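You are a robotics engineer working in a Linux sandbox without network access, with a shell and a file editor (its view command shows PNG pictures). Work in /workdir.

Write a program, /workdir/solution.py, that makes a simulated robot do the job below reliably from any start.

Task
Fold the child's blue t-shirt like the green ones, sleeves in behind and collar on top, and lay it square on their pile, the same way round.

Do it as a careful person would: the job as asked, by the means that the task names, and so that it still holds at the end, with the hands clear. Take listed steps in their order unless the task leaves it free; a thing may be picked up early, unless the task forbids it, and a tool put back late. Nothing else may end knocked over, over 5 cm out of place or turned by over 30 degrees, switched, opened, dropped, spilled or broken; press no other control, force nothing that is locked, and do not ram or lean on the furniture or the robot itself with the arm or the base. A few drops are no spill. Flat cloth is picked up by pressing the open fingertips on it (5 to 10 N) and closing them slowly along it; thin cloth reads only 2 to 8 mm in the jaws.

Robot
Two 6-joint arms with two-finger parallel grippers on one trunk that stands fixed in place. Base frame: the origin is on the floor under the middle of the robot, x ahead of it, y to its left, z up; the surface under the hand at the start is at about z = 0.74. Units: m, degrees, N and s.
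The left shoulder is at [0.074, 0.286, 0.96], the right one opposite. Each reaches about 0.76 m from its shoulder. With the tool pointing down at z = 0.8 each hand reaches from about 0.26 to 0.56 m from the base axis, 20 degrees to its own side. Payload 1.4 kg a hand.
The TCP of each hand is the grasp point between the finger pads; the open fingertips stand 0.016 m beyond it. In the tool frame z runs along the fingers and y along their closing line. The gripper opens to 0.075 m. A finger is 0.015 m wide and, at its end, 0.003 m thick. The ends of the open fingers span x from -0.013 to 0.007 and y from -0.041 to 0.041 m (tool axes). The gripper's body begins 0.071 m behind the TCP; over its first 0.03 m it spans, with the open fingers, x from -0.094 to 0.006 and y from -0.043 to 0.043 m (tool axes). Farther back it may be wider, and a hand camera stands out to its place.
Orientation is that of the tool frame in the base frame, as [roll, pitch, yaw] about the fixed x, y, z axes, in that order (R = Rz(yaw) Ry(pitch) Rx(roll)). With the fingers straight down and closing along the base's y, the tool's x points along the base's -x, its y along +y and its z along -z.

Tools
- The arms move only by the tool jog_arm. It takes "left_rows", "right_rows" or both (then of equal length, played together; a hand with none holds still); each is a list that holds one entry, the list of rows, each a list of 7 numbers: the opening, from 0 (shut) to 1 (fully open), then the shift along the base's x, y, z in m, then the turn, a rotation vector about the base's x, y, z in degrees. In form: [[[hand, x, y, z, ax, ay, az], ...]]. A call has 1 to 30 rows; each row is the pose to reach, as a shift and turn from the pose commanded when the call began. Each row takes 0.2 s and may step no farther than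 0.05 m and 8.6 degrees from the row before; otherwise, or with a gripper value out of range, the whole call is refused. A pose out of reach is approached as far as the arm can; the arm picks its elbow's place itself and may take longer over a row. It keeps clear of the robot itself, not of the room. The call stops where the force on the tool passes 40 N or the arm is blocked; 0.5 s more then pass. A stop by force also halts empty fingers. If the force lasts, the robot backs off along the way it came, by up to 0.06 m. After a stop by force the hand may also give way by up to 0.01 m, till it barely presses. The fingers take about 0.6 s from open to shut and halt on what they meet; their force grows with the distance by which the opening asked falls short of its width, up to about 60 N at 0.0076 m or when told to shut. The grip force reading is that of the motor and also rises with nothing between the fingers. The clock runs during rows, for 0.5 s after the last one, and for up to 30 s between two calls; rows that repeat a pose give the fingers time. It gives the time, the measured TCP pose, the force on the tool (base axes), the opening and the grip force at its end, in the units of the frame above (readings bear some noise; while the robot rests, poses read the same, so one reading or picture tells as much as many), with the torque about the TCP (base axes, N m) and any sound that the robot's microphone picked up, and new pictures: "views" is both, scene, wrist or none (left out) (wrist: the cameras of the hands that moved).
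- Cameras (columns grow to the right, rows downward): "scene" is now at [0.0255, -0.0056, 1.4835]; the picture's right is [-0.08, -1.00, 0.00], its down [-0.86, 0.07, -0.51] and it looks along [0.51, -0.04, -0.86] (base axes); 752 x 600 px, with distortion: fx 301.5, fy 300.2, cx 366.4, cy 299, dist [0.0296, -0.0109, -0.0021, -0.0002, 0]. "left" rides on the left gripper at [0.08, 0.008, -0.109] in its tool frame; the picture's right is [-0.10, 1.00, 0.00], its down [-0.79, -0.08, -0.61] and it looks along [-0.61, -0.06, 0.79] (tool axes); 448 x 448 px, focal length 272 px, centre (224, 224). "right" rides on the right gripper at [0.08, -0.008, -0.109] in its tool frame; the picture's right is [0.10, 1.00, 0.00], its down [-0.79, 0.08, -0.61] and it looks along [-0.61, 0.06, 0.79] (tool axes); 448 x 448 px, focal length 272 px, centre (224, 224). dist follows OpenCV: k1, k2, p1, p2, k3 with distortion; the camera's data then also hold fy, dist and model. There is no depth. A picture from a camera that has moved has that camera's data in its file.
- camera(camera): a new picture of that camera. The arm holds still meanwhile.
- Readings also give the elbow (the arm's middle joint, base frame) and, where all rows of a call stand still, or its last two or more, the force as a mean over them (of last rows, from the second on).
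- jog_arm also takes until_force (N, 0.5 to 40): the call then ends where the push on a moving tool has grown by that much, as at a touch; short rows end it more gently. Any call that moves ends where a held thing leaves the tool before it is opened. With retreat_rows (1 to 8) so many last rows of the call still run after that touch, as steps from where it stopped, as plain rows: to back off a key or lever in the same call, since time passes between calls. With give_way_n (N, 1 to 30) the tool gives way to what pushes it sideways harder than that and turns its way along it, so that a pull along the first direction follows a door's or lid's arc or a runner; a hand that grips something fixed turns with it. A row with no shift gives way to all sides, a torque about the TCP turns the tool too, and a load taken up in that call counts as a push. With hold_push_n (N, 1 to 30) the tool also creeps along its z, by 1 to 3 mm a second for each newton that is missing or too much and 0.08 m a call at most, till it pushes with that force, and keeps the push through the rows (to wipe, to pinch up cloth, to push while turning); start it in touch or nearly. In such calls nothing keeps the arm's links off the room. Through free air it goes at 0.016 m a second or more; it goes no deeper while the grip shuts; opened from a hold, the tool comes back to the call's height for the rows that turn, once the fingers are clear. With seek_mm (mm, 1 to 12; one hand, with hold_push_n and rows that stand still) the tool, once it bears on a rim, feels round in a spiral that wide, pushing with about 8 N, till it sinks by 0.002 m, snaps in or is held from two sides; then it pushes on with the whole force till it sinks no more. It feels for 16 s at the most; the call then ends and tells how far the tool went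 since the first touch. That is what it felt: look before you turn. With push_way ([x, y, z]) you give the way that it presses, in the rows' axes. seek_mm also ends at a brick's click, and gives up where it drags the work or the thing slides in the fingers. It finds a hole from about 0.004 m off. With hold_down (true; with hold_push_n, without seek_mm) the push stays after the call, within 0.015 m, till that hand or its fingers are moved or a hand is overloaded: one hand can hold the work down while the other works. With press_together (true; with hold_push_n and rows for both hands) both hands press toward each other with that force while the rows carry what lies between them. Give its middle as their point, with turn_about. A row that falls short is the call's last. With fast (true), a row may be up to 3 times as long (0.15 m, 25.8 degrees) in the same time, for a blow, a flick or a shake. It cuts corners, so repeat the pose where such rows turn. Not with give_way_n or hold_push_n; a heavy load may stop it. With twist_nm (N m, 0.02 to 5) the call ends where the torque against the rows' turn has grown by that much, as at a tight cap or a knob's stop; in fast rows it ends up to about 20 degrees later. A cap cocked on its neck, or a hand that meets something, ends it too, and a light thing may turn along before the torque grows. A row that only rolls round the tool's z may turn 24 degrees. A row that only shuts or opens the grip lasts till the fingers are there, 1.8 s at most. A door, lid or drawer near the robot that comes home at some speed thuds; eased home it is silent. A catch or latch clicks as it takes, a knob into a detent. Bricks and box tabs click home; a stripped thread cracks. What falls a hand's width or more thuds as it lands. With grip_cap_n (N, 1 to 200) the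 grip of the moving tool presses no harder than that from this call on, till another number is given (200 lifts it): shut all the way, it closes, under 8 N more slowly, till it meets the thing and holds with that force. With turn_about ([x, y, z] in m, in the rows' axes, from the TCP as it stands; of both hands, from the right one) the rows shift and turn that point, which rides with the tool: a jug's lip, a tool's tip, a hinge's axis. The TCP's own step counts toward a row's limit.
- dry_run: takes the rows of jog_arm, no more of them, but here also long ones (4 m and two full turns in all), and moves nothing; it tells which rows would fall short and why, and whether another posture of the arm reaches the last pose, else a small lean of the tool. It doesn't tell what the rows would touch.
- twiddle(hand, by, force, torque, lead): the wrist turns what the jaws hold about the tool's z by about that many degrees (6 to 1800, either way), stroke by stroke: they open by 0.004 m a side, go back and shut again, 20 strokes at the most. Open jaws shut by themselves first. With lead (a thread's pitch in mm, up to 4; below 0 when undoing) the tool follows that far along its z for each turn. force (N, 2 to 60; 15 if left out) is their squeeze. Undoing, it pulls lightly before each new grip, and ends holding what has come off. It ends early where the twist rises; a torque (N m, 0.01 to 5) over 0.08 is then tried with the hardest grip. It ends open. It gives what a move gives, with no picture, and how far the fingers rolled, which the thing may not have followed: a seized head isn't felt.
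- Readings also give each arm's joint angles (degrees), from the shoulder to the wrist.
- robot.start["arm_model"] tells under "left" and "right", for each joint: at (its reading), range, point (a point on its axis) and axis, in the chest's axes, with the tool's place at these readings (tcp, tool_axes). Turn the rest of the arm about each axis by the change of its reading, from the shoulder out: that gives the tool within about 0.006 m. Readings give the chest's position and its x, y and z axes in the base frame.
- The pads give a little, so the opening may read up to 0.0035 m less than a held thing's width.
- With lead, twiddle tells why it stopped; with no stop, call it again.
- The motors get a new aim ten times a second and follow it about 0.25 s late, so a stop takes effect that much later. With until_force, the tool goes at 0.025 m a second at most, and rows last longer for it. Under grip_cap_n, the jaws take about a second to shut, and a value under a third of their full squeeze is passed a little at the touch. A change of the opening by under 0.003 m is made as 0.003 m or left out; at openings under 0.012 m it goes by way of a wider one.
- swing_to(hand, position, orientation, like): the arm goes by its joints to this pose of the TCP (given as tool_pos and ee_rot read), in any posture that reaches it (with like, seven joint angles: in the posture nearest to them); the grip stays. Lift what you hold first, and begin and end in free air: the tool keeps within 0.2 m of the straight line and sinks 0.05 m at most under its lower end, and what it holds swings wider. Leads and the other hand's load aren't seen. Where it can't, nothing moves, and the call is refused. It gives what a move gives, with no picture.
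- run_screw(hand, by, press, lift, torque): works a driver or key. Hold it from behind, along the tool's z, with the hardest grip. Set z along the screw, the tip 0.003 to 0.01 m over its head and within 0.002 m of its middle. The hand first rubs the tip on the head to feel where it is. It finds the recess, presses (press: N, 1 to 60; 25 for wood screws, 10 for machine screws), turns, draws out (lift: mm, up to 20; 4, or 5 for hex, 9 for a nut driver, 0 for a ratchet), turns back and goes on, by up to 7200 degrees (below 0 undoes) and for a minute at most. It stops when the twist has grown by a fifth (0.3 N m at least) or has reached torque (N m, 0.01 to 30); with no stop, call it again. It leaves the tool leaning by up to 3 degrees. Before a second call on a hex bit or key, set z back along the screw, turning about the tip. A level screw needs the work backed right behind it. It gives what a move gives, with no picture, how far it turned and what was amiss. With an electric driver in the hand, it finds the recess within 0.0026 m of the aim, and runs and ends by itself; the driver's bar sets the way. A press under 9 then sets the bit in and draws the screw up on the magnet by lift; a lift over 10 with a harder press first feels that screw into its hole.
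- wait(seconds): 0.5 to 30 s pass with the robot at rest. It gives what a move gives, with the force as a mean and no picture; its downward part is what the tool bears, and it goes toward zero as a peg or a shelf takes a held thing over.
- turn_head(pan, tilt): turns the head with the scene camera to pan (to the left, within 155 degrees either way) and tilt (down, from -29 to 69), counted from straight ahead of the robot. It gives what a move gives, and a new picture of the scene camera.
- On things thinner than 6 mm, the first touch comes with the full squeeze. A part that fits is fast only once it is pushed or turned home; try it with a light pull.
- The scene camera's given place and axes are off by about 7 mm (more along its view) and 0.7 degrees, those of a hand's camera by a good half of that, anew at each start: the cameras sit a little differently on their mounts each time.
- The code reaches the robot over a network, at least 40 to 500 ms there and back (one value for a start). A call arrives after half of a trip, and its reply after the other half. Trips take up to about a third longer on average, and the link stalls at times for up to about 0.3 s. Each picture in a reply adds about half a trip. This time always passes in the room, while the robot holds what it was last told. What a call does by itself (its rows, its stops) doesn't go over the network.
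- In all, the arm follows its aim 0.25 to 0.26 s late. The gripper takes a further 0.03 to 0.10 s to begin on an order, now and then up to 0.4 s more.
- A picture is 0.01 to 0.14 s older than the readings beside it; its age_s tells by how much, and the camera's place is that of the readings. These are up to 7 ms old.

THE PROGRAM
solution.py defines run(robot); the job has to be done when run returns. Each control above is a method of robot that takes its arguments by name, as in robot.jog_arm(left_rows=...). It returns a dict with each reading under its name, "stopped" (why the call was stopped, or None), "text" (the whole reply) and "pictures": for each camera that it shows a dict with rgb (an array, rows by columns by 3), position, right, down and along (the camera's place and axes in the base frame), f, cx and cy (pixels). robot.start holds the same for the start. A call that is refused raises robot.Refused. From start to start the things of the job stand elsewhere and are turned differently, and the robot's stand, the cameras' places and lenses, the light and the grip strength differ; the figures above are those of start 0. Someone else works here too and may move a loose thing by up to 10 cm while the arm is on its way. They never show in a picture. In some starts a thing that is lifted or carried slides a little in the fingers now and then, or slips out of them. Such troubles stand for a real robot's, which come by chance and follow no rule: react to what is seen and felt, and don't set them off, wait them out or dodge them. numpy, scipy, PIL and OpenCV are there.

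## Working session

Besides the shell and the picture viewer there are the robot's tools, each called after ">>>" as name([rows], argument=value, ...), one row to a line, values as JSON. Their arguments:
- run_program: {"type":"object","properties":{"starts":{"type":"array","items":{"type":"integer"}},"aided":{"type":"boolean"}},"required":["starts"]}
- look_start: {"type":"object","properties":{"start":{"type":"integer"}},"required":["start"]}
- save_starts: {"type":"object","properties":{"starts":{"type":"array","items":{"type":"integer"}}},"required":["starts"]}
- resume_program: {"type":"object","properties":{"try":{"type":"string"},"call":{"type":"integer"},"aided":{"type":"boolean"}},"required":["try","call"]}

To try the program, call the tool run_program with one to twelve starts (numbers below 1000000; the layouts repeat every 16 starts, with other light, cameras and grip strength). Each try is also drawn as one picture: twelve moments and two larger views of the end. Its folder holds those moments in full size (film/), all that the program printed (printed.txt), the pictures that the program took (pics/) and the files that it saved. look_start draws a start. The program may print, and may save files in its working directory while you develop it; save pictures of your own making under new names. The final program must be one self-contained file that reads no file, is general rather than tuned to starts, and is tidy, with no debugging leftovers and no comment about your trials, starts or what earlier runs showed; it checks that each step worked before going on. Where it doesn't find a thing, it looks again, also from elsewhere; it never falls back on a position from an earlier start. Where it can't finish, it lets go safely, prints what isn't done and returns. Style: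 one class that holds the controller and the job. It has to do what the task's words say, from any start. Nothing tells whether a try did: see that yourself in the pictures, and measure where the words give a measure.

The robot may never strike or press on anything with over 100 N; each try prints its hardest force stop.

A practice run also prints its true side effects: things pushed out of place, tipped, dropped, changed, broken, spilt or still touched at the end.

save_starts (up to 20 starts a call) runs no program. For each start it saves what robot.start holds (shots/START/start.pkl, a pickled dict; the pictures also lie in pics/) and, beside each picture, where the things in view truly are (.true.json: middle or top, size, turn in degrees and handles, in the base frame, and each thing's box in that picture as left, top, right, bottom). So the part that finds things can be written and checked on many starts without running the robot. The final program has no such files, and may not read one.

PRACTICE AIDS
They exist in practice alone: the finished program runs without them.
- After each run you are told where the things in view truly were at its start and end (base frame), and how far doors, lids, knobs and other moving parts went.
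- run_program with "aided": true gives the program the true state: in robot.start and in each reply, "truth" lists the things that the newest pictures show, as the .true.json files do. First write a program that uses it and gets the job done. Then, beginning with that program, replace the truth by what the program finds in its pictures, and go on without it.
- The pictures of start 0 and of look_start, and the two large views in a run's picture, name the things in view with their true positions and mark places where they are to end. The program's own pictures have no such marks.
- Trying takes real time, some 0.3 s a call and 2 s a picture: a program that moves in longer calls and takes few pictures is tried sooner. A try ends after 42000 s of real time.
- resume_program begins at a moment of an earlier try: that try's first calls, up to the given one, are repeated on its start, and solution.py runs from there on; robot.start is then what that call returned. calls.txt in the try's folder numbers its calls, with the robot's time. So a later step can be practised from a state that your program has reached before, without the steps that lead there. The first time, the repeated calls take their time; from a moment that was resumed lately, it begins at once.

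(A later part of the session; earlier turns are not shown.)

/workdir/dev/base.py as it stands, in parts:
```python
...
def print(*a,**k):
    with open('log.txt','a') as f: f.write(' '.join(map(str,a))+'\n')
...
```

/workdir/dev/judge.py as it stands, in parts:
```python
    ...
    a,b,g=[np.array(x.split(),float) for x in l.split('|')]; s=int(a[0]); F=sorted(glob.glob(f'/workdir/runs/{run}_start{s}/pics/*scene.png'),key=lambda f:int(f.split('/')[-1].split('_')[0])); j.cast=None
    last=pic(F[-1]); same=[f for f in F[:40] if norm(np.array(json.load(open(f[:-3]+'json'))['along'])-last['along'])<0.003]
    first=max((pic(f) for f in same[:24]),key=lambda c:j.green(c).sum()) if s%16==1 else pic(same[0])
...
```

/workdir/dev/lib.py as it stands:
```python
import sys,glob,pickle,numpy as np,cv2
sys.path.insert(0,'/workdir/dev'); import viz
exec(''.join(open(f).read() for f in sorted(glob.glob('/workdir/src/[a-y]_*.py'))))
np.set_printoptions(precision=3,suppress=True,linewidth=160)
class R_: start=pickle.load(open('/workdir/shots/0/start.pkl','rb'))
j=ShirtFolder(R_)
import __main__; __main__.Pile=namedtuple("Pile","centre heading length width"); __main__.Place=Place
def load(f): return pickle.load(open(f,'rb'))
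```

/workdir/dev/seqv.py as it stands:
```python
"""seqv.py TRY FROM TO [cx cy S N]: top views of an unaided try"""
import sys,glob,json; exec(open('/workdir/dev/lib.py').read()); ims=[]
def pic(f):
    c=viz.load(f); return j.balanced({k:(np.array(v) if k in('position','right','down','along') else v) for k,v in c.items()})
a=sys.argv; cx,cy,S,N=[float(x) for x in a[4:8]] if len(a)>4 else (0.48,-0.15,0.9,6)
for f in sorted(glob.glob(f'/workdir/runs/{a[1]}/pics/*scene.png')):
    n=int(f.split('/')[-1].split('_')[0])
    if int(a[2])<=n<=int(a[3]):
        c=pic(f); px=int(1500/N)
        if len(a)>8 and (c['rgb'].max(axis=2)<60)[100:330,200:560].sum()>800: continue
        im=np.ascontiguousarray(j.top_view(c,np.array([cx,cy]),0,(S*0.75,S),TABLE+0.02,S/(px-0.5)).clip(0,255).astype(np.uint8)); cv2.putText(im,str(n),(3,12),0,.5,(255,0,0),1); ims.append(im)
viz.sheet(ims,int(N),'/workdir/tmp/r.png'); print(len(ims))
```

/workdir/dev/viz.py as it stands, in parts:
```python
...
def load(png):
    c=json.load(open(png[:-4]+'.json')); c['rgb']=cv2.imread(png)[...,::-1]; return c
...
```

View /workdir/tmp/r.png

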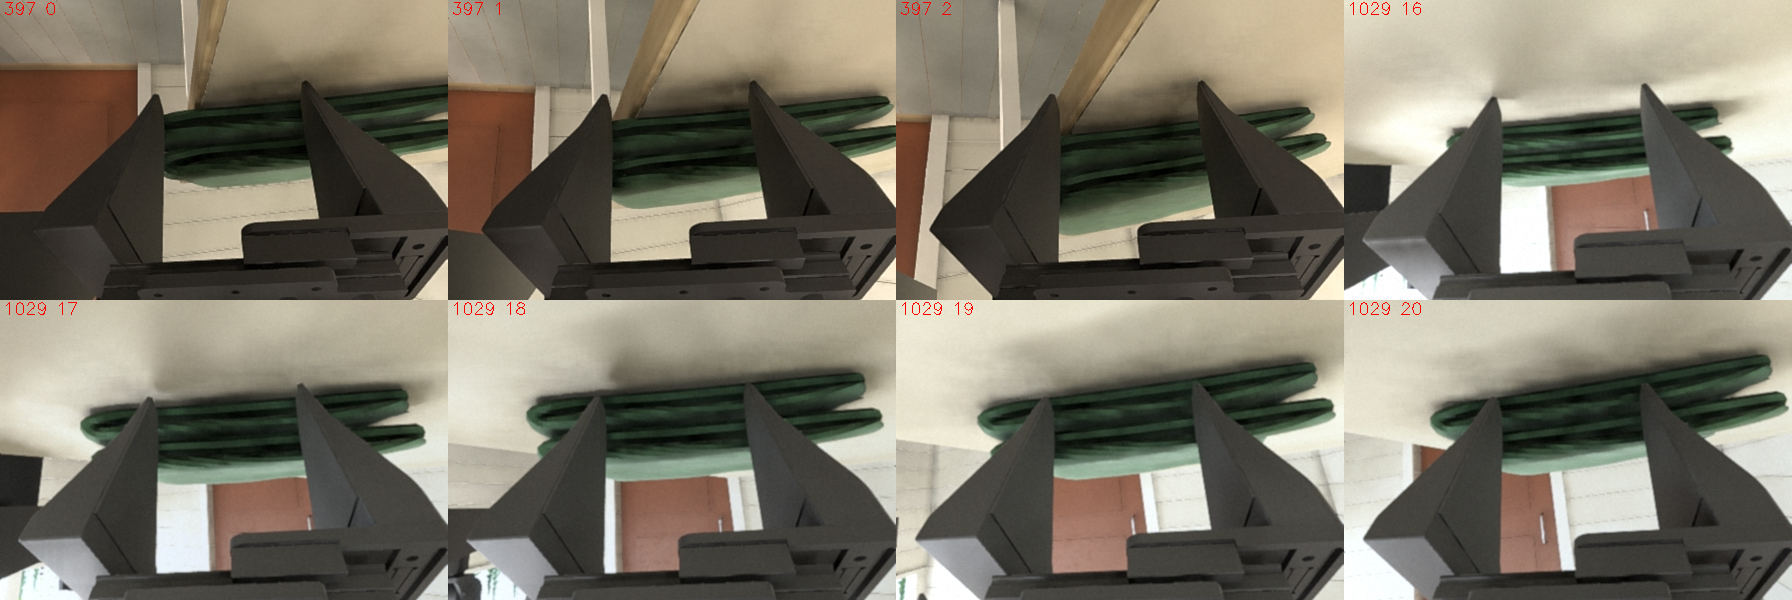

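```bash
cd /workdir; python - <<'E'
import glob,json
F=sorted(glob.glob('runs/075_start1073/pics/*scene.json')); p=None
for f in F:
    a=json.load(open(f))['along']
    if p is None or max(abs(x-y) for x,y in zip(a,p))>0.001: print(f,a)
    p=a
E
sed -i "s/last\['along'\])<0.003/last['along'])<(0.03 if s%16==1 else 0.003)/" dev/judge.py; python dev/judge.py 075
```

```text
runs/075_start1073/pics/000_scene.json [0.4278, -0.2919, -0.8554]
runs/075_start1073/pics/002_scene.json [0.5305, 0.0001, -0.8477]
runs/075_start1073/pics/004_scene.json [0.4913, -0.2001, -0.8477]
runs/075_start1073/pics/225_scene.json [0.5305, 0.0007, -0.8477]
runs/075_start1073/pics/227_scene.json [0.494, -0.1933, -0.8477]
runs/075_start1073/pics/392_scene.json [0.5305, 0.0004, -0.8477]
runs/075_start1073/pics/394_scene.json [0.4942, -0.1928, -0.8477]
1065 cam [  1. -10.] edges F L B R [-0.  0.  0. -1.] size [ 0. -1.] askew 7 true mid [-16.  -0.] neck [99.  6.] flaw 0.89 home 17 10
1067 cam [ -7. -12.] edges F L B R [-4.  3. 11. -5.] size [ 7. -1.] askew 7 true mid [-21.   2.] neck [101.  17.] flaw 0.96 home 6 2
1068 cam [ -6. -11.] edges F L B R [-13.   6.   3.   6.] size [-10.  13.] askew 3 true mid [-26.   0.] neck [88. 13.] flaw 0.85 home 18 -3
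1069 cam [ 8. -9.] edges F L B R [-21.   9.  10.  -4.] size [-12.   5.] askew -3 true mid [-24.   6.] neck [99.  4.] flaw 0.60 home 8 -1
1071 cam [-2.  3.] edges F L B R [-0.  4.  3. -2.] size [3. 3.] askew 1 true mid [-19.   2.] neck [105.   7.] flaw 1.00 home 9 8
1072 cam [-4. -8.] edges F L B R [-14.   0.   1.  -3.] size [-14.  -3.] askew 4 true mid [-17.   3.] neck [103.  12.] flaw 0.87 home 23 -12
1073 cam [-6.  8.] edges F L B R [ 1.  3. -4. -1.] size [-3.  2.] askew 1 true mid [-12.   1.] neck [105.  -6.] flaw 0.74 home 12 -18
1074 cam [ 5. -1.] edges F L B R [-9.  4.  5.  0.] size [-4.  4.] askew 1 true mid [-22.   4.] neck [98.  0.] flaw 0.63 home 4 -1
1075 cam [10. 11.] edges F L B R [-3.  7.  4.  4.] size [ 1. 12.] askew -2 true mid [-16.   0.] neck [110.  -2.] flaw 0.66 home 22 -8
1076 cam [-10.  17.] edges F L B R [-4.  1.  6.  2.] size [3. 3.] askew 2 true mid [-22.   1.] neck [104.  -8.] flaw 0.99 home 18 7
1077 cam [-13.  12.] edges F L B R [ -9. -17.   4.  18.] size [-5.  1.] askew -2 true mid [-23.  -9.] neck [103.   6.] flaw 1.31 home 28 -14
1081 cam [-0. -2.] edges F L B R [-11. -11.   3.  -2.] size [ -8. -13.] askew 0 true mid [-21.  -6.] neck [101. -10.] flaw 0.82 home 21 -12
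```

View /workdir/tmp/r.png

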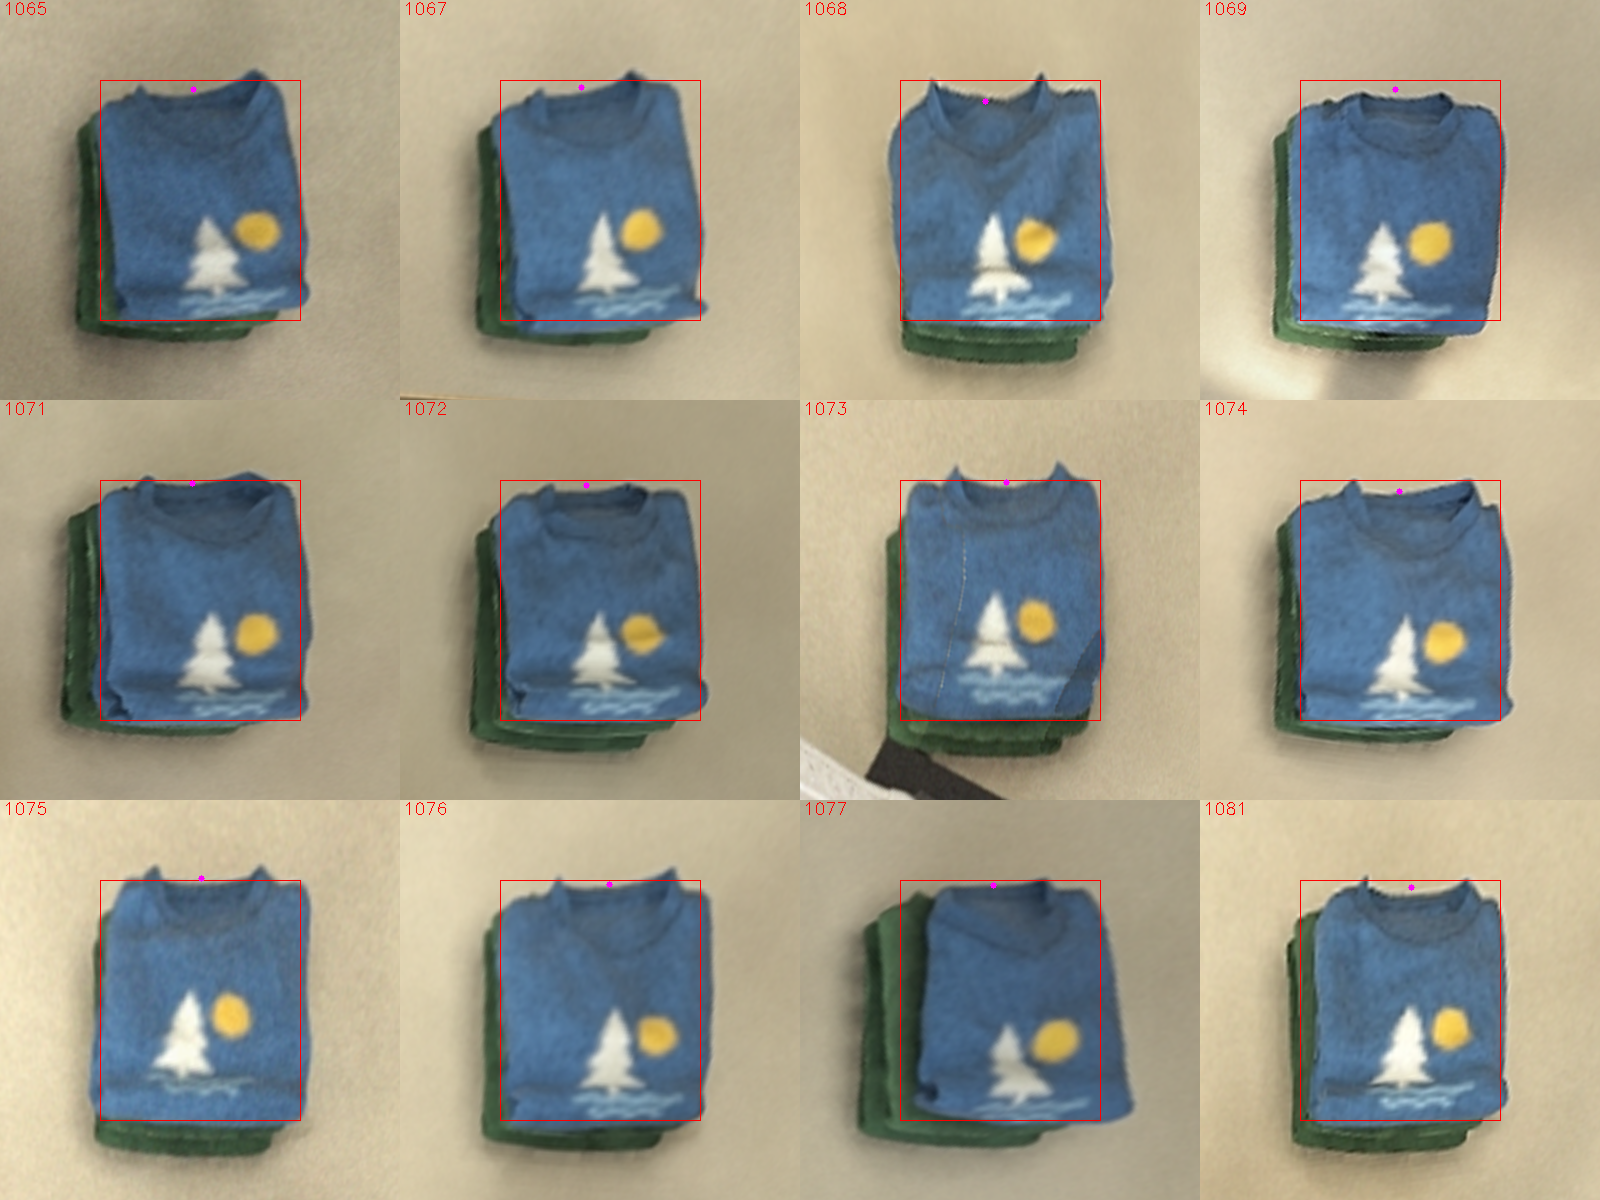

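```bash
cd /workdir; python dev/attempts.py 075; python dev/seqv.py 075_start1077 300 420 0.52 0.14 0.8 5
```

```text
1065 176 pa [219. 165.] h 3 collar 2 [1.24 0.26 0.7  0.1  0.51 0.67] 
1065 191 on [217. 175.] h 7 collar -3 [0.71 0.33 0.56 0.13 0.69 0.61] [0.08 0.27 0.54 0.38] askew 4 shift [-2.  1.]
1067 182 pa [240. 175.] h 6 collar 17 [0.96 0.74 0.98 0.74 0.45 0.46] 
1067 198 on [228. 176.] h 17 collar 1 [0.71 0.29 0.51 0.04 0.38 0.54] [0.35 0.42 0.51 0.71] askew 4 shift [-8.  6.]
1068 175 pa [232. 194.] h -0 collar 9 [0.6  0.38 0.76 0.39 0.5  0.73] 
1068 190 on [217. 199.] h 7 collar 12 [0.68 0.39 0.6  0.52 0.61 0.73] [0.54 0.37 0.16 0.86] askew 1 shift [-9.  2.]
1069 185 pa [219. 186.] h -7 collar 10 [0.21 0.48 0.61 0.43 0.17 0.65] 
1069 200 on [218. 201.] h -14 collar 2 [0.47 0.84 0.75 0.09 0.24 0.79] [1.13 0.25 0.41 0.48] askew -3 shift [ -5. -10.]
1069 376 pa [212. 186.] h -9 collar 9 [0.49 0.3  0.51 0.39 0.09 0.57] 
1069 392 on [217. 191.] h -17 collar 1 [0.12 0.29 0.43 0.04 0.04 0.68] [0.33 0.35 0.2  0.19] askew -2 shift [-9. -4.]
1071 176 pa [227. 180.] h 4 collar -2 [0.39 0.23 0.51 0.09 0.41 0.5 ] 
1071 191 on [221. 183.] h 0 collar 1 [0.21 0.25 0.41 0.04 0.57 0.54] [0.02 0.14 0.24 0.33] askew 2 shift [-3.  2.]
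1072 178 pa [223. 173.] h 6 collar -9 [0.8  0.23 0.47 0.39 0.27 0.74] 
1072 193 on [211. 179.] h 3 collar 7 [0.45 0.28 0.4  0.3  0.34 0.73] [0.15 0.46 0.11 0.62] askew 1 shift [-7.  5.]
1074 180 pa [224. 186.] h 5 collar 6 [0.21 0.52 0.65 0.24 0.19 0.76] 
1074 195 on [227. 187.] h 7 collar 14 [0.25 0.23 0.57 0.61 0.05 0.74] [0.76 0.3  0.49 1.52] askew 4 shift [-3.  9.]
1074 307 pa [229. 187.] h 5 collar -9 [0.18 0.54 0.95 0.39 0.17 0.53] 
1074 322 on [220. 190.] h 1 collar -3 [0.18 0.24 0.47 0.13 0.35 0.68] [0.32 0.33 0.   0.  ] askew 0 shift [-9.  4.]
1075 184 pa [229. 191.] h 3 collar 6 [0.37 0.44 0.73 0.26 0.29 0.66] 
1075 199 on [234. 197.] h 5 collar 3 [0.71 0.4  0.59 0.13 0.15 0.67] [0.46 0.07 0.14 0.19] askew -1 shift [ 0. -3.]
1076 178 pa [236. 184.] h 2 collar -8 [0.46 0.33 0.78 0.35 0.7  0.54] 
1076 193 on [228. 190.] h 4 collar -14 [0.27 0.26 0.56 0.61 1.   0.54] [0.13 0.02 0.13 0.86] askew -1 shift [-4. -0.]
1076 359 pa [230. 183.] h 1 collar -8 [0.23 0.21 0.71 0.36 0.52 0.5 ] 
1076 374 on [226. 195.] h -4 collar -7 [0.3  0.53 0.66 0.3  0.67 0.54] [0.31 0.04 0.03 0.43] askew 0 shift [-5. -1.]
1077 205 pa [220. 193.] h -29 collar -30 [0.13 0.39 0.55 1.3  0.47 0.62] 
1077 311 pa [222. 186.] h -20 collar -15 [0.56 0.82 0.82 0.65 0.37 0.56] 
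1077 326 on [218. 189.] h -25 collar 21 [0.41 0.6  0.74 0.91 0.21 0.66] [0.77 0.67 0.29 0.13] askew -2 shift [  1. -16.]
1081 177 pa [225. 172.] h 8 collar -21 [1.   0.38 0.76 0.91 0.49 0.55] 
1081 194 on [217. 174.] h 12 collar -5 [0.8  0.24 0.47 0.22 0.56 0.59] [-0.08  0.51  0.08  0.57] askew -1 shift [-7. -6.]
22
```

View /workdir/tmp/r.png

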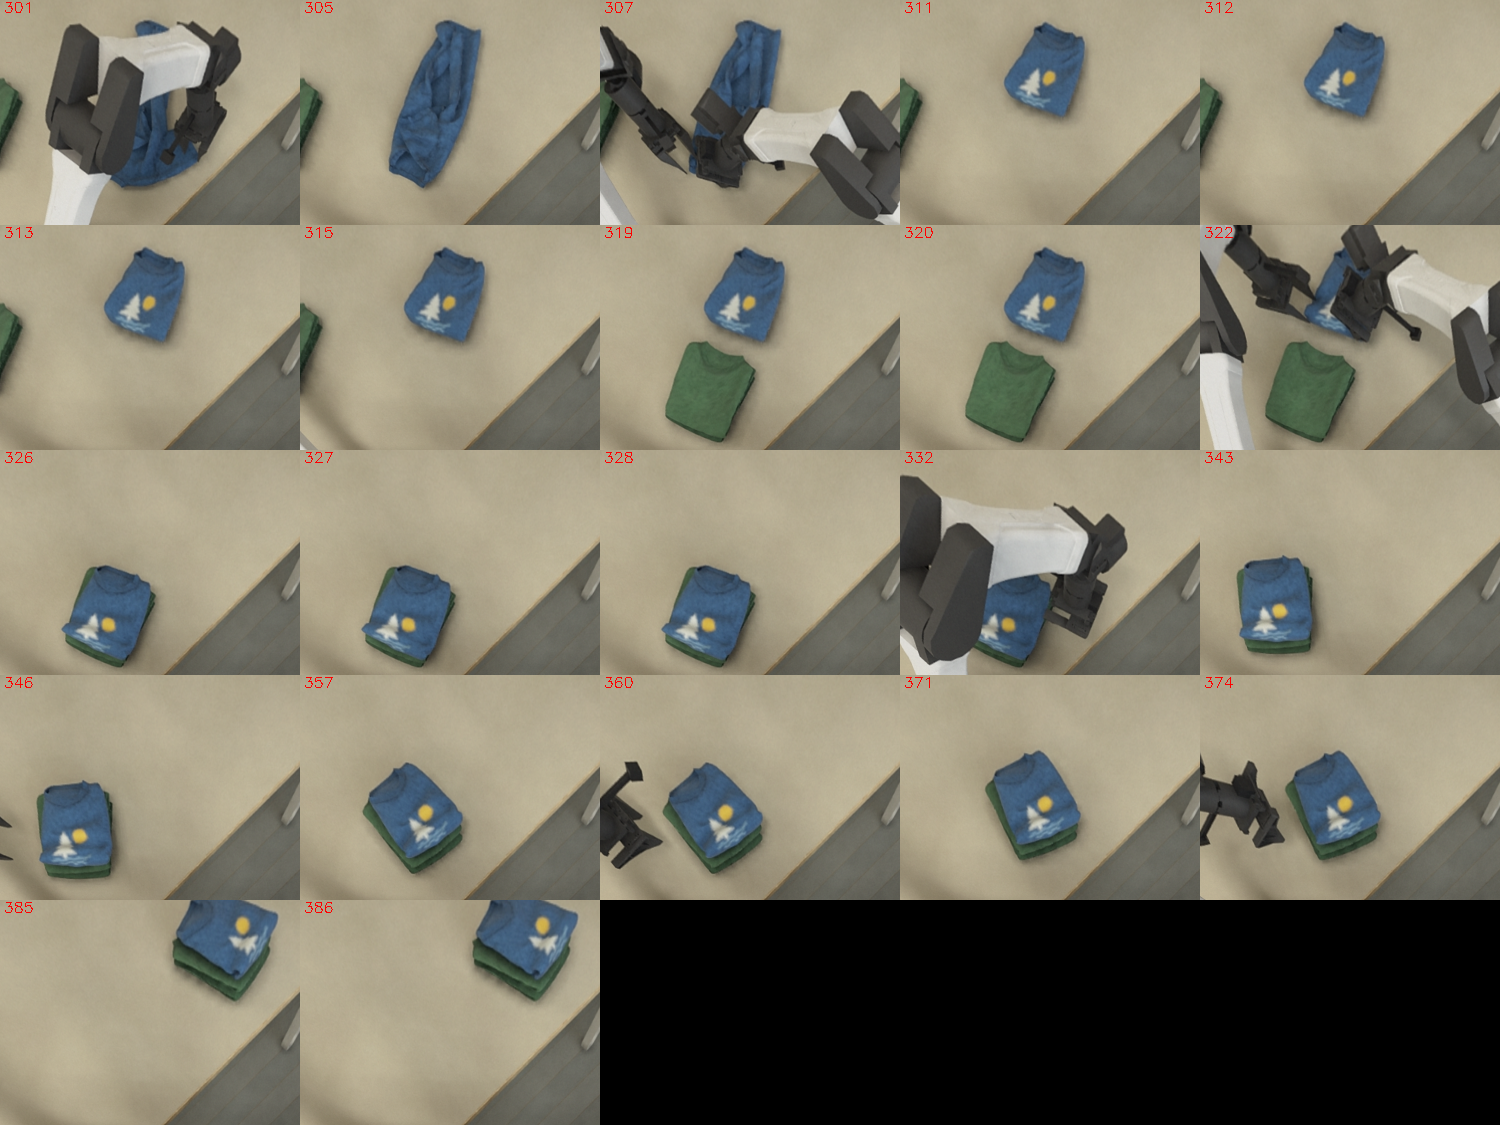

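```bash
cd /workdir && cmp solution.py solution_075.py && echo same && python -c "import ast;ast.parse(open('solution.py').read());print('ok')" && wc -l solution.py && grep -nE "open\(|np\.load|imwrite|imread|pickle|truth|\.save\(" solution.py; grep -nE "^class |^def |^import |^from " solution.py
```

```text
same
ok
1591 solution.py
2:import itertools
3:import math
4:import re
5:from collections import namedtuple
7:import cv2
8:import numpy as np
9:from scipy.ndimage import map_coordinates
10:from scipy.optimize import least_squares
11:from scipy.spatial.transform import Rotation
72:def norm(v):
76:def unit(degrees):
80:def axes(heading):
85:def bearing(v):
89:def wrap(degrees, period=360):
93:def at(p, z):
97:def from_arms(p):
102:def turn(axis, degrees):
106:def tool(heading=0.0, lean=0.0):
111:def project(cam, points):
124:def on_plane(cam, pixels, z):
133:class ShirtFolder:
1590:def run(robot):
```

```bash
cd /workdir && ls; ls -d */*075* *075* 2>/dev/null | head -40; grep -nE "print\(|def " solution.py | head -150
```

```text
__pycache__
dev
pics
runs
shots
solution.py
solution_066.py
solution_068.py
solution_069.py
solution_072.py
solution_075.py
src
src_033
src_034
src_035
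src_039
src_040
src_042
src_045
src_046
src_052
src_054
src_058
src_059
src_061
src_066
src_067b
src_068
src_069
src_071
src_072
src_075
start0
tmp
dev/truth075.txt
runs/075_start1065
runs/075_start1067
runs/075_start1068
runs/075_start1069
runs/075_start1071
runs/075_start1072
runs/075_start1073
runs/075_start1074
runs/075_start1075
runs/075_start1076
runs/075_start1077
runs/075_start1081
solution_075.py
src_075
72:def norm(v):
76:def unit(degrees):
80:def axes(heading):
85:def bearing(v):
89:def wrap(degrees, period=360):
93:def at(p, z):
97:def from_arms(p):
102:def turn(axis, degrees):
106:def tool(heading=0.0, lean=0.0):
111:def project(cam, points):
124:def on_plane(cam, pixels, z):
136:    def __init__(self, robot):
155:    def azimuth(hand, p):
159:    def joints(hand, tip, frame):
175:    def converted(self, hand, pose, way):
183:    def slack(self, hand, tip, frame):
190:    def leant(self, hand, tip, frame, margin=4, heading=None):
203:    def balls(self, hand, tip, frame):
208:        def link(degrees):
220:    def clearance(self, poses):
231:    def underside(frame):
236:    def nudged(tip, frame):
246:    def pose(self, hand):
251:    def tip(self, hand):
254:    def holds(self, hand):
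257:    def between(self, hand, a, b, share):
267:    def rows(self, ways, step=0.044):
269:        def count(a, b, shift, degrees):
273:        def split(a, b):
297:    def orders(self, rows):
309:    def move(self, ways, step=0.044, **options):
329:    def rest_pose(hand):
332:    def way_to_rest(self, hand, tip, frame):
338:    def rest(self, *hands):
348:    def fits(self, rows):
353:    def is_free(self, ways):
365:    def grips(self, hand, p, heading, strictness):
379:    def way_to(self, hand, tip, frame, opening):
387:    def pressed(self, hand, tip, push):
392:    def can_pinch(self, poses, then):
397:    def pinch(self, poses, opening=0.5, push=5.0):
409:    def carry(self, ways, step=0.044):
413:    def let_go(self, sweeps, opening=0.22):
431:    def corrected(cam, error):
437:    def balanced(self, cam):
444:    def look(self):
448:    def channels(cam):
451:    def blue(self, cam):
455:    def green(self, cam):
461:    def behind_plate(cam, points):
468:    def contour(mask):
474:    def outline(self, cam, z=TABLE + 0.005):
479:    def grid(centre, heading, size, cell):
483:    def top_view(self, cam, centre, heading, size, z, cell=0.002):
491:    def rectangle(points):
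495:        def misfit(x):
506:    def extent(points, heading):
511:    def find_table(self, cam, inside):
531:    def find_pile(self, cam, expected=None):
547:        def misfit(x):
554:        def slope(x):
557:        def fit(centre, heading):
572:    def collar(self, cam, place):
580:    def is_loaded(self, cam, place):
584:    def survey(self, z=TABLE + 0.005):
590:    def has_moved(self, colour):
595:    def shows_print(self, cam):
606:    def pointing(cam, tip, frame):
611:    def stands_out(self, hand, tip, frame):
618:    def find_fingertips(self, cam, hand):
636:    def show_hand(self, hand):
655:    def calibrate(self):
659:        def misfit(x):
680:    def resample(outline, count):
687:    def distance_field(polygon, cell=0.004, reach=0.6):
696:        def distance(points):
702:    def explain(self, outline, folds):
714:        def judge(x):
720:            def outside(points, lines):
758:    def guesses(self, outline):
765:    def corners(self, outline):
778:    def holds_to_try(self, outline, afresh, whim):
802:    def fit_flat(self, outline, whole_sleeves):
807:        def misfit(x, points):
813:        def fit(points, centre, heading):
832:    def choose_workplace(self):
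841:    def spot(self, along, across=0.0):
845:    def room(self, p):
849:    def both(self, stages, splay=45, lean=0):
862:    def misses_at(self, p):
866:    def pinching_place(self, hand, outline, corner, window=0.08):
876:    def plan_hold(self, outline, left, right):
903:    def tighten(self, stage, gap):
914:    def put_down(self):
933:    def hang(self, poses, up, gap):
943:    def lay_away(self, gap):
952:    def lay_turned(self, gap):
967:    def drag_in(self, outline):
984:    def turn_over(self, outline, state, whim):
993:        def holds():
1011:        elif self.shows_print(self.look()):
1019:    def farthest(self, outline, neck, heading, way, reach):
1025:    def fold_over(self, p, q, heading, ease):
1046:    def flap(self, outline, neck, heading, side, sleeve):
1055:    def fold_sides(self, outline, neck, heading):
1074:    def turned_in(self, hand, heading, inward, lean):
1079:    def facing(self, middle, z, heading, gap, inward, lean=28):
1088:    def chain(stages):
1091:    def corner_poses(self, middle, heading, gap, inward):
1096:    def near_edge(self, outline, heading, slope, inset):
1103:    def fold_collar(self, outline, miss):
1126:    def measure(self, outline, heading):
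1133:    def collar_offset(local):
1135:        def front(across):
1138:        def standing_out(middle, side):
1146:    def flaw(self, outline, heading, z):
1168:    def fold(self, outline, neck, heading):
1181:    def sight_pile(self, expected):
1194:    def blue_over(self, place):
1198:    def follow_cargo(self, expected):
1200:        def mismatch(place):
1211:    def watch_pile(self):
1219:    def covers_pile(self, points, margin=0.0):
1223:    def route(self, goal, outline):
1247:    def sliding_way(self, hand, stages, spot, twist):
1260:    def slide_pile(self, goal):
1283:    def plan_push(start, goal, style):
1297:    def pushing_way(self, places, face, aside, style):
1316:    def choose_push(self, goal):
1321:        def miss(place):
1324:        def cramped(place):
1327:        def squeeze(pushes):
1330:        def helps(pushes):
1335:        def effort(push):
1340:        def cost(pushes):
1359:    def feel_table(self, hand, tip, frame):
1366:    def push_pile(self, goal):
1393:    def bring_pile(self, goal, miss):
1405:    def park_pile(self):
1409:        def miss():
1414:        def goal():
1422:    def fetch_pile(self, packet, length):
1426:        def miss():
1432:    def return_pile(self):
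1438:        def goal():
1447:        def miss():
1452:    def draw_on(self, outline, packet, miss):
1469:    def stack(self, heading):
1489:    def misplacement(self):
1502:    def look_around(self):
```

```bash
cd /workdir && ls runs/075_start1065; for d in runs/075_start*; do echo "== $d $(wc -l < $d/calls.txt) calls; printed: $(wc -c < $d/printed.txt)"; done; head -40 runs/075_start1065/calls.txt | cut -c1-260; sed -n 250,256p solution.py; sed -n 305,328p solution.py; sed -n 395,430p solution.py; sed -n 1500,1591p solution.py
```

```text
calls.txt
film
film.png
pics
printed.txt
solution.py
== runs/075_start1065 194 calls; printed: 0
== runs/075_start1067 196 calls; printed: 0
== runs/075_start1068 252 calls; printed: 0
== runs/075_start1069 436 calls; printed: 0
== runs/075_start1071 208 calls; printed: 0
== runs/075_start1072 223 calls; printed: 0
== runs/075_start1073 611 calls; printed: 0
== runs/075_start1074 391 calls; printed: 0
== runs/075_start1075 242 calls; printed: 0
== runs/075_start1076 395 calls; printed: 0
== runs/075_start1077 373 calls; printed: 0
== runs/075_start1081 223 calls; printed: 0
1 3.5 s jog_arm
2 4.8 s turn_head
3 4.9 s camera
4 5.1 s dry_run
5 7.7 s jog_arm
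6 7.9 s camera
7 8.1 s dry_run
8 10.5 s jog_arm
9 10.5 s camera
10 10.7 s dry_run
11 12.3 s jog_arm
12 12.3 s camera
13 12.5 s dry_run
14 14.3 s jog_arm
15 14.3 s camera
16 14.5 s dry_run
17 16.5 s jog_arm
18 16.6 s camera
19 16.7 s dry_run
20 18.7 s jog_arm
21 18.8 s camera
22 18.9 s dry_run
23 21.7 s jog_arm
24 21.8 s camera
25 21.9 s dry_run
26 24.5 s jog_arm
27 24.6 s camera
28 24.8 s dry_run
29 26.5 s jog_arm
30 26.6 s camera
31 26.8 s dry_run
32 30.4 s jog_arm
33 30.4 s camera
34 33.7 s jog_arm
35 33.8 s dry_run
36 36.4 s jog_arm
37 36.5 s camera
38 36.6 s dry_run
39 39.0 s jog_arm
40 39.0 s camera

    def tip(self, hand):
        return self.pose(hand)[0]

    def holds(self, hand):
        return self.opening[hand] == 0 and 0.0008 < self.reading[hand + "_gripper_width"] < 0.025

                table.append([float(opening), *(tip - tip0 - (frame - frame0) @ FINGERTIP).tolist(), *last.tolist()])
            orders[hand + "_rows"] = [table]
        return orders

    def move(self, ways, step=0.044, **options):
        """Plays the ways, less than half a turn in each call; tells whether the arms got through them."""
        rows = self.rows(ways, step)
        while rows:
            batch = list(itertools.takewhile(
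                lambda row: all(np.trace(row[hand][1] @ self.aim[hand][1].T) > -0.9 for hand in row), rows[:30]))
            orders, rows = self.orders(batch), rows[len(batch):]
            for hand, (tip, frame, opening) in batch[-1].items():
                self.aim[hand], self.opening[hand] = (tip, frame), opening
            self.reading = self.robot.jog_arm(**orders, **options)
            short = re.search(r"out of reach.*?row (\d+)", self.reading["text"])
            if self.reading["stopped"] or short and int(short[1]) < len(batch):
                for hand in ways:
                    self.aim[hand] = self.pose(hand)
                    if (width := self.reading[hand + "_gripper_width"]) > 0.012:
                        self.opening[hand] = min(1.0, width / JAW)
                return False
        return True

    @staticmethod
                             + then[hand] for hand, (tip, frame) in poses.items()})

    def pinch(self, poses, opening=0.5, push=5.0):
        """Presses the open fingertips on the cloth and shuts them slowly along it; tells whether all hands hold."""
        ways = {hand: self.way_to(hand, tip, frame, opening) for hand, (tip, frame) in poses.items()}
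        if (not self.move(ways) or any(norm(self.tip(hand) - self.aim[hand][0]) > 0.02 for hand in poses)
                or self.has_moved(self.blue)):
            return False
        for hand, (tip, frame) in poses.items():
            widths = [opening] * 2 + [opening * max(k, 0) / 6 for k in range(6, -2, -1)]
            ways[hand] = [(self.pressed(hand, tip, 0), frame, None, 3), (self.pressed(hand, tip, push / 2), frame)] + [
                (self.pressed(hand, tip, push) + 0.0025 * UP * (k % 2), frame, width) for k, width in enumerate(widths)]
        return self.move(ways) and all(map(self.holds, poses))

    def carry(self, ways, step=0.044):
        """Moves what the hands hold; tells whether they got through with it."""
        return self.move(ways, step) and all(map(self.holds, ways))

    def let_go(self, sweeps, opening=0.22):
        """Opens a little, strokes the cloth's edge flat along each hand's sweep and goes to rest.

        Above that spot the jaws open wide, so that a thick bunch can't stay wedged in them.
        """
        ways = {}
        for hand, sweep in sweeps.items():
            tip, frame = self.aim[hand]
            end, loose = tip + at(sweep, 0.002), np.clip(4 * self.reading[hand + "_gripper_width"] / JAW, opening, 0.7)
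            above, *away = self.way_to_rest(hand, end, frame)
            ways[hand] = [(tip, frame, loose, 2), (end, frame, None, 2), above, (*above, 1.0, 3), *away]
            self.released[hand] = tip[:2]
        self.move(ways)
        self.rest(*sweeps)

    # ---------------------------------------------------------------- seeing

    @staticmethod
    # ---------------------------------------------------------------- the job

    def look_around(self):
        """Turns the head till the shirt and the pile are well in view; tells whether they are."""
        self.rest(*HANDS)
        for pan, tilt in VIEWS:
            self.reading = self.robot.turn_head(pan=pan, tilt=tilt)
            if self.survey() is not None and (pile := self.home or self.find_pile(self.cam)):
                aside = bearing(pile.centre)
                if abs(aside - pan) > 55:
                    self.reading = self.robot.turn_head(pan=aside - math.copysign(55, aside - pan), tilt=tilt)
                    self.survey()
                return True
        return False

    def prepare(self):
        """Finds the shirt, the pile and the table; tells whether all are there."""
        if not self.look_around():
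            return False
        self.calibrate()
        self.home = self.pile = self.sight_pile(None)
        if (outline := self.survey()) is None or not self.pile:
            return False
        self.table = self.find_table(self.cam, outline.mean(axis=0))
        self.choose_workplace()
        return True

    def spread(self):
        """Hangs and lays the shirt till it lies flat, back up and collar near; gives outline, neck and heading.

        After the hands have changed over, a sleeve that doesn't show in full lies under the shirt and would stick out.
        The longer the hem isn't caught, the more the choice of corners is left to chance.
        """
        before, state, fruitless = None, None, 0
        for turns_left in range(TURNS, -1, -1):
            self.park_pile()
            if (outline := self.survey()) is None or self.room(outline).max() < 0:
                break
            if state == "laid" and not self.shows_print(self.cam):
                neck, heading, flaw = self.fit_flat(outline, before == "turned")
                if flaw < 1 + 0.1 * self.refused_lays:
                    self.refused_lays = 0
                    return outline, neck, heading
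                self.refused_lays += 1
            if turns_left:
                before, state = state, self.turn_over(outline, state, 0.01 + 0.05 * max(fruitless - 4, 0))
                fruitless = 0 if state else fruitless + 1
        return None

    def attempt(self, allowed):
        """Spreads, folds and stacks the shirt, as long as its flaw is allowed; gives that flaw, or None if it broke off."""
        if not (flat := self.spread()) or (heading := self.fold(*flat)) is None:
            return None
        outline = self.survey(TABLE + 0.018)
        if outline is None or self.flaw(outline, heading, TABLE) > 1.25 * allowed or not self.stack(heading):
            return None
        if (outline := self.outline(self.cam, PILE_TOP + 0.012)) is None:
            return None
        flaw = max(self.misplacement(), self.flaw(outline, self.pile.heading, PILE_TOP))
        if flaw > allowed:
            return None
        self.return_pile()
        return flaw if self.follow_cargo(self.pile) else None

    def work(self):
        """Does the job; gives what is left undone."""
        if not self.prepare():
            return ["the blue shirt, the green pile or their table was not found"]
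        undone = ["the shirt does not lie folded on the pile"]
        for allowed in ALLOWED_FLAWS:
            last = self.reading["t"] > PATIENCE
            if (flaw := self.attempt(np.inf if last else allowed)) is not None:
                undone = [] if flaw <= 1 else ["the shirt does not lie neat and square on the pile"]
            if flaw is not None or last or not self.look_around():
                break
        return undone + ([] if self.return_pile() else ["the pile is not back in its place"])

    def run(self):
        """Does the job, ends with the hands empty and clear, and prints what isn't done."""
        try:
            undone = self.work()
        except self.robot.Refused as refusal:
            undone = [f"the job was broken off, as the robot refused a call: {refusal}"]
            self.aim = {hand: self.pose(hand) for hand in HANDS}
            self.put_down()
        self.rest(*HANDS)
        for line in undone:
            print("Not done:", line)


def run(robot):
    ShirtFolder(robot).run()
```

```bash
cd /workdir && grep -ihE "slip|left the|leaves|stopp|thud|drop" runs/075_start*/calls.txt runs/075_start*/printed.txt | cut -c1-200 | sort | uniq -c | sort -rn | head -20; cat dev/truth075.txt | cut -c1-250 | head -30
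```

```text
1065 .462 -.37 -86 | .432 -.384 .543 -.35 | .448 -.38 -76
1067 .421 -.469 -88 | .394 -.466 .515 -.443 | .415 -.467 -86
1068 .536 -.441 -117 | .496 -.424 .601 -.47 | .518 -.437 -120
1069 .538 -.224 -66 | .521 -.227 .635 -.18 |
1071 .498 -.471 -72 | .488 -.474 .597 -.416 | .506 -.468 -64
1072 .497 -.509 -76 | .503 -.503 .623 -.489 | .52 -.505 -88
1073 .137 -.625 -134 | .139 -.624 .188 -.731 | .144 -.635 -152
1074 .497 -.482 -81 | .471 -.479 .59 -.466 | .493 -.48 -82
1075 .537 -.32 -96 | .499 -.313 .621 -.345 | .515 -.317 -104
1076 .49 -.297 -93 | .451 -.293 .577 -.293 | .473 -.292 -86
1077 .667 -.056 -16 | .68 -.058 .73 .059 |
1081 .462 -.37 -86 | .424 -.359 .545 -.38 | .446 -.356 -98
```

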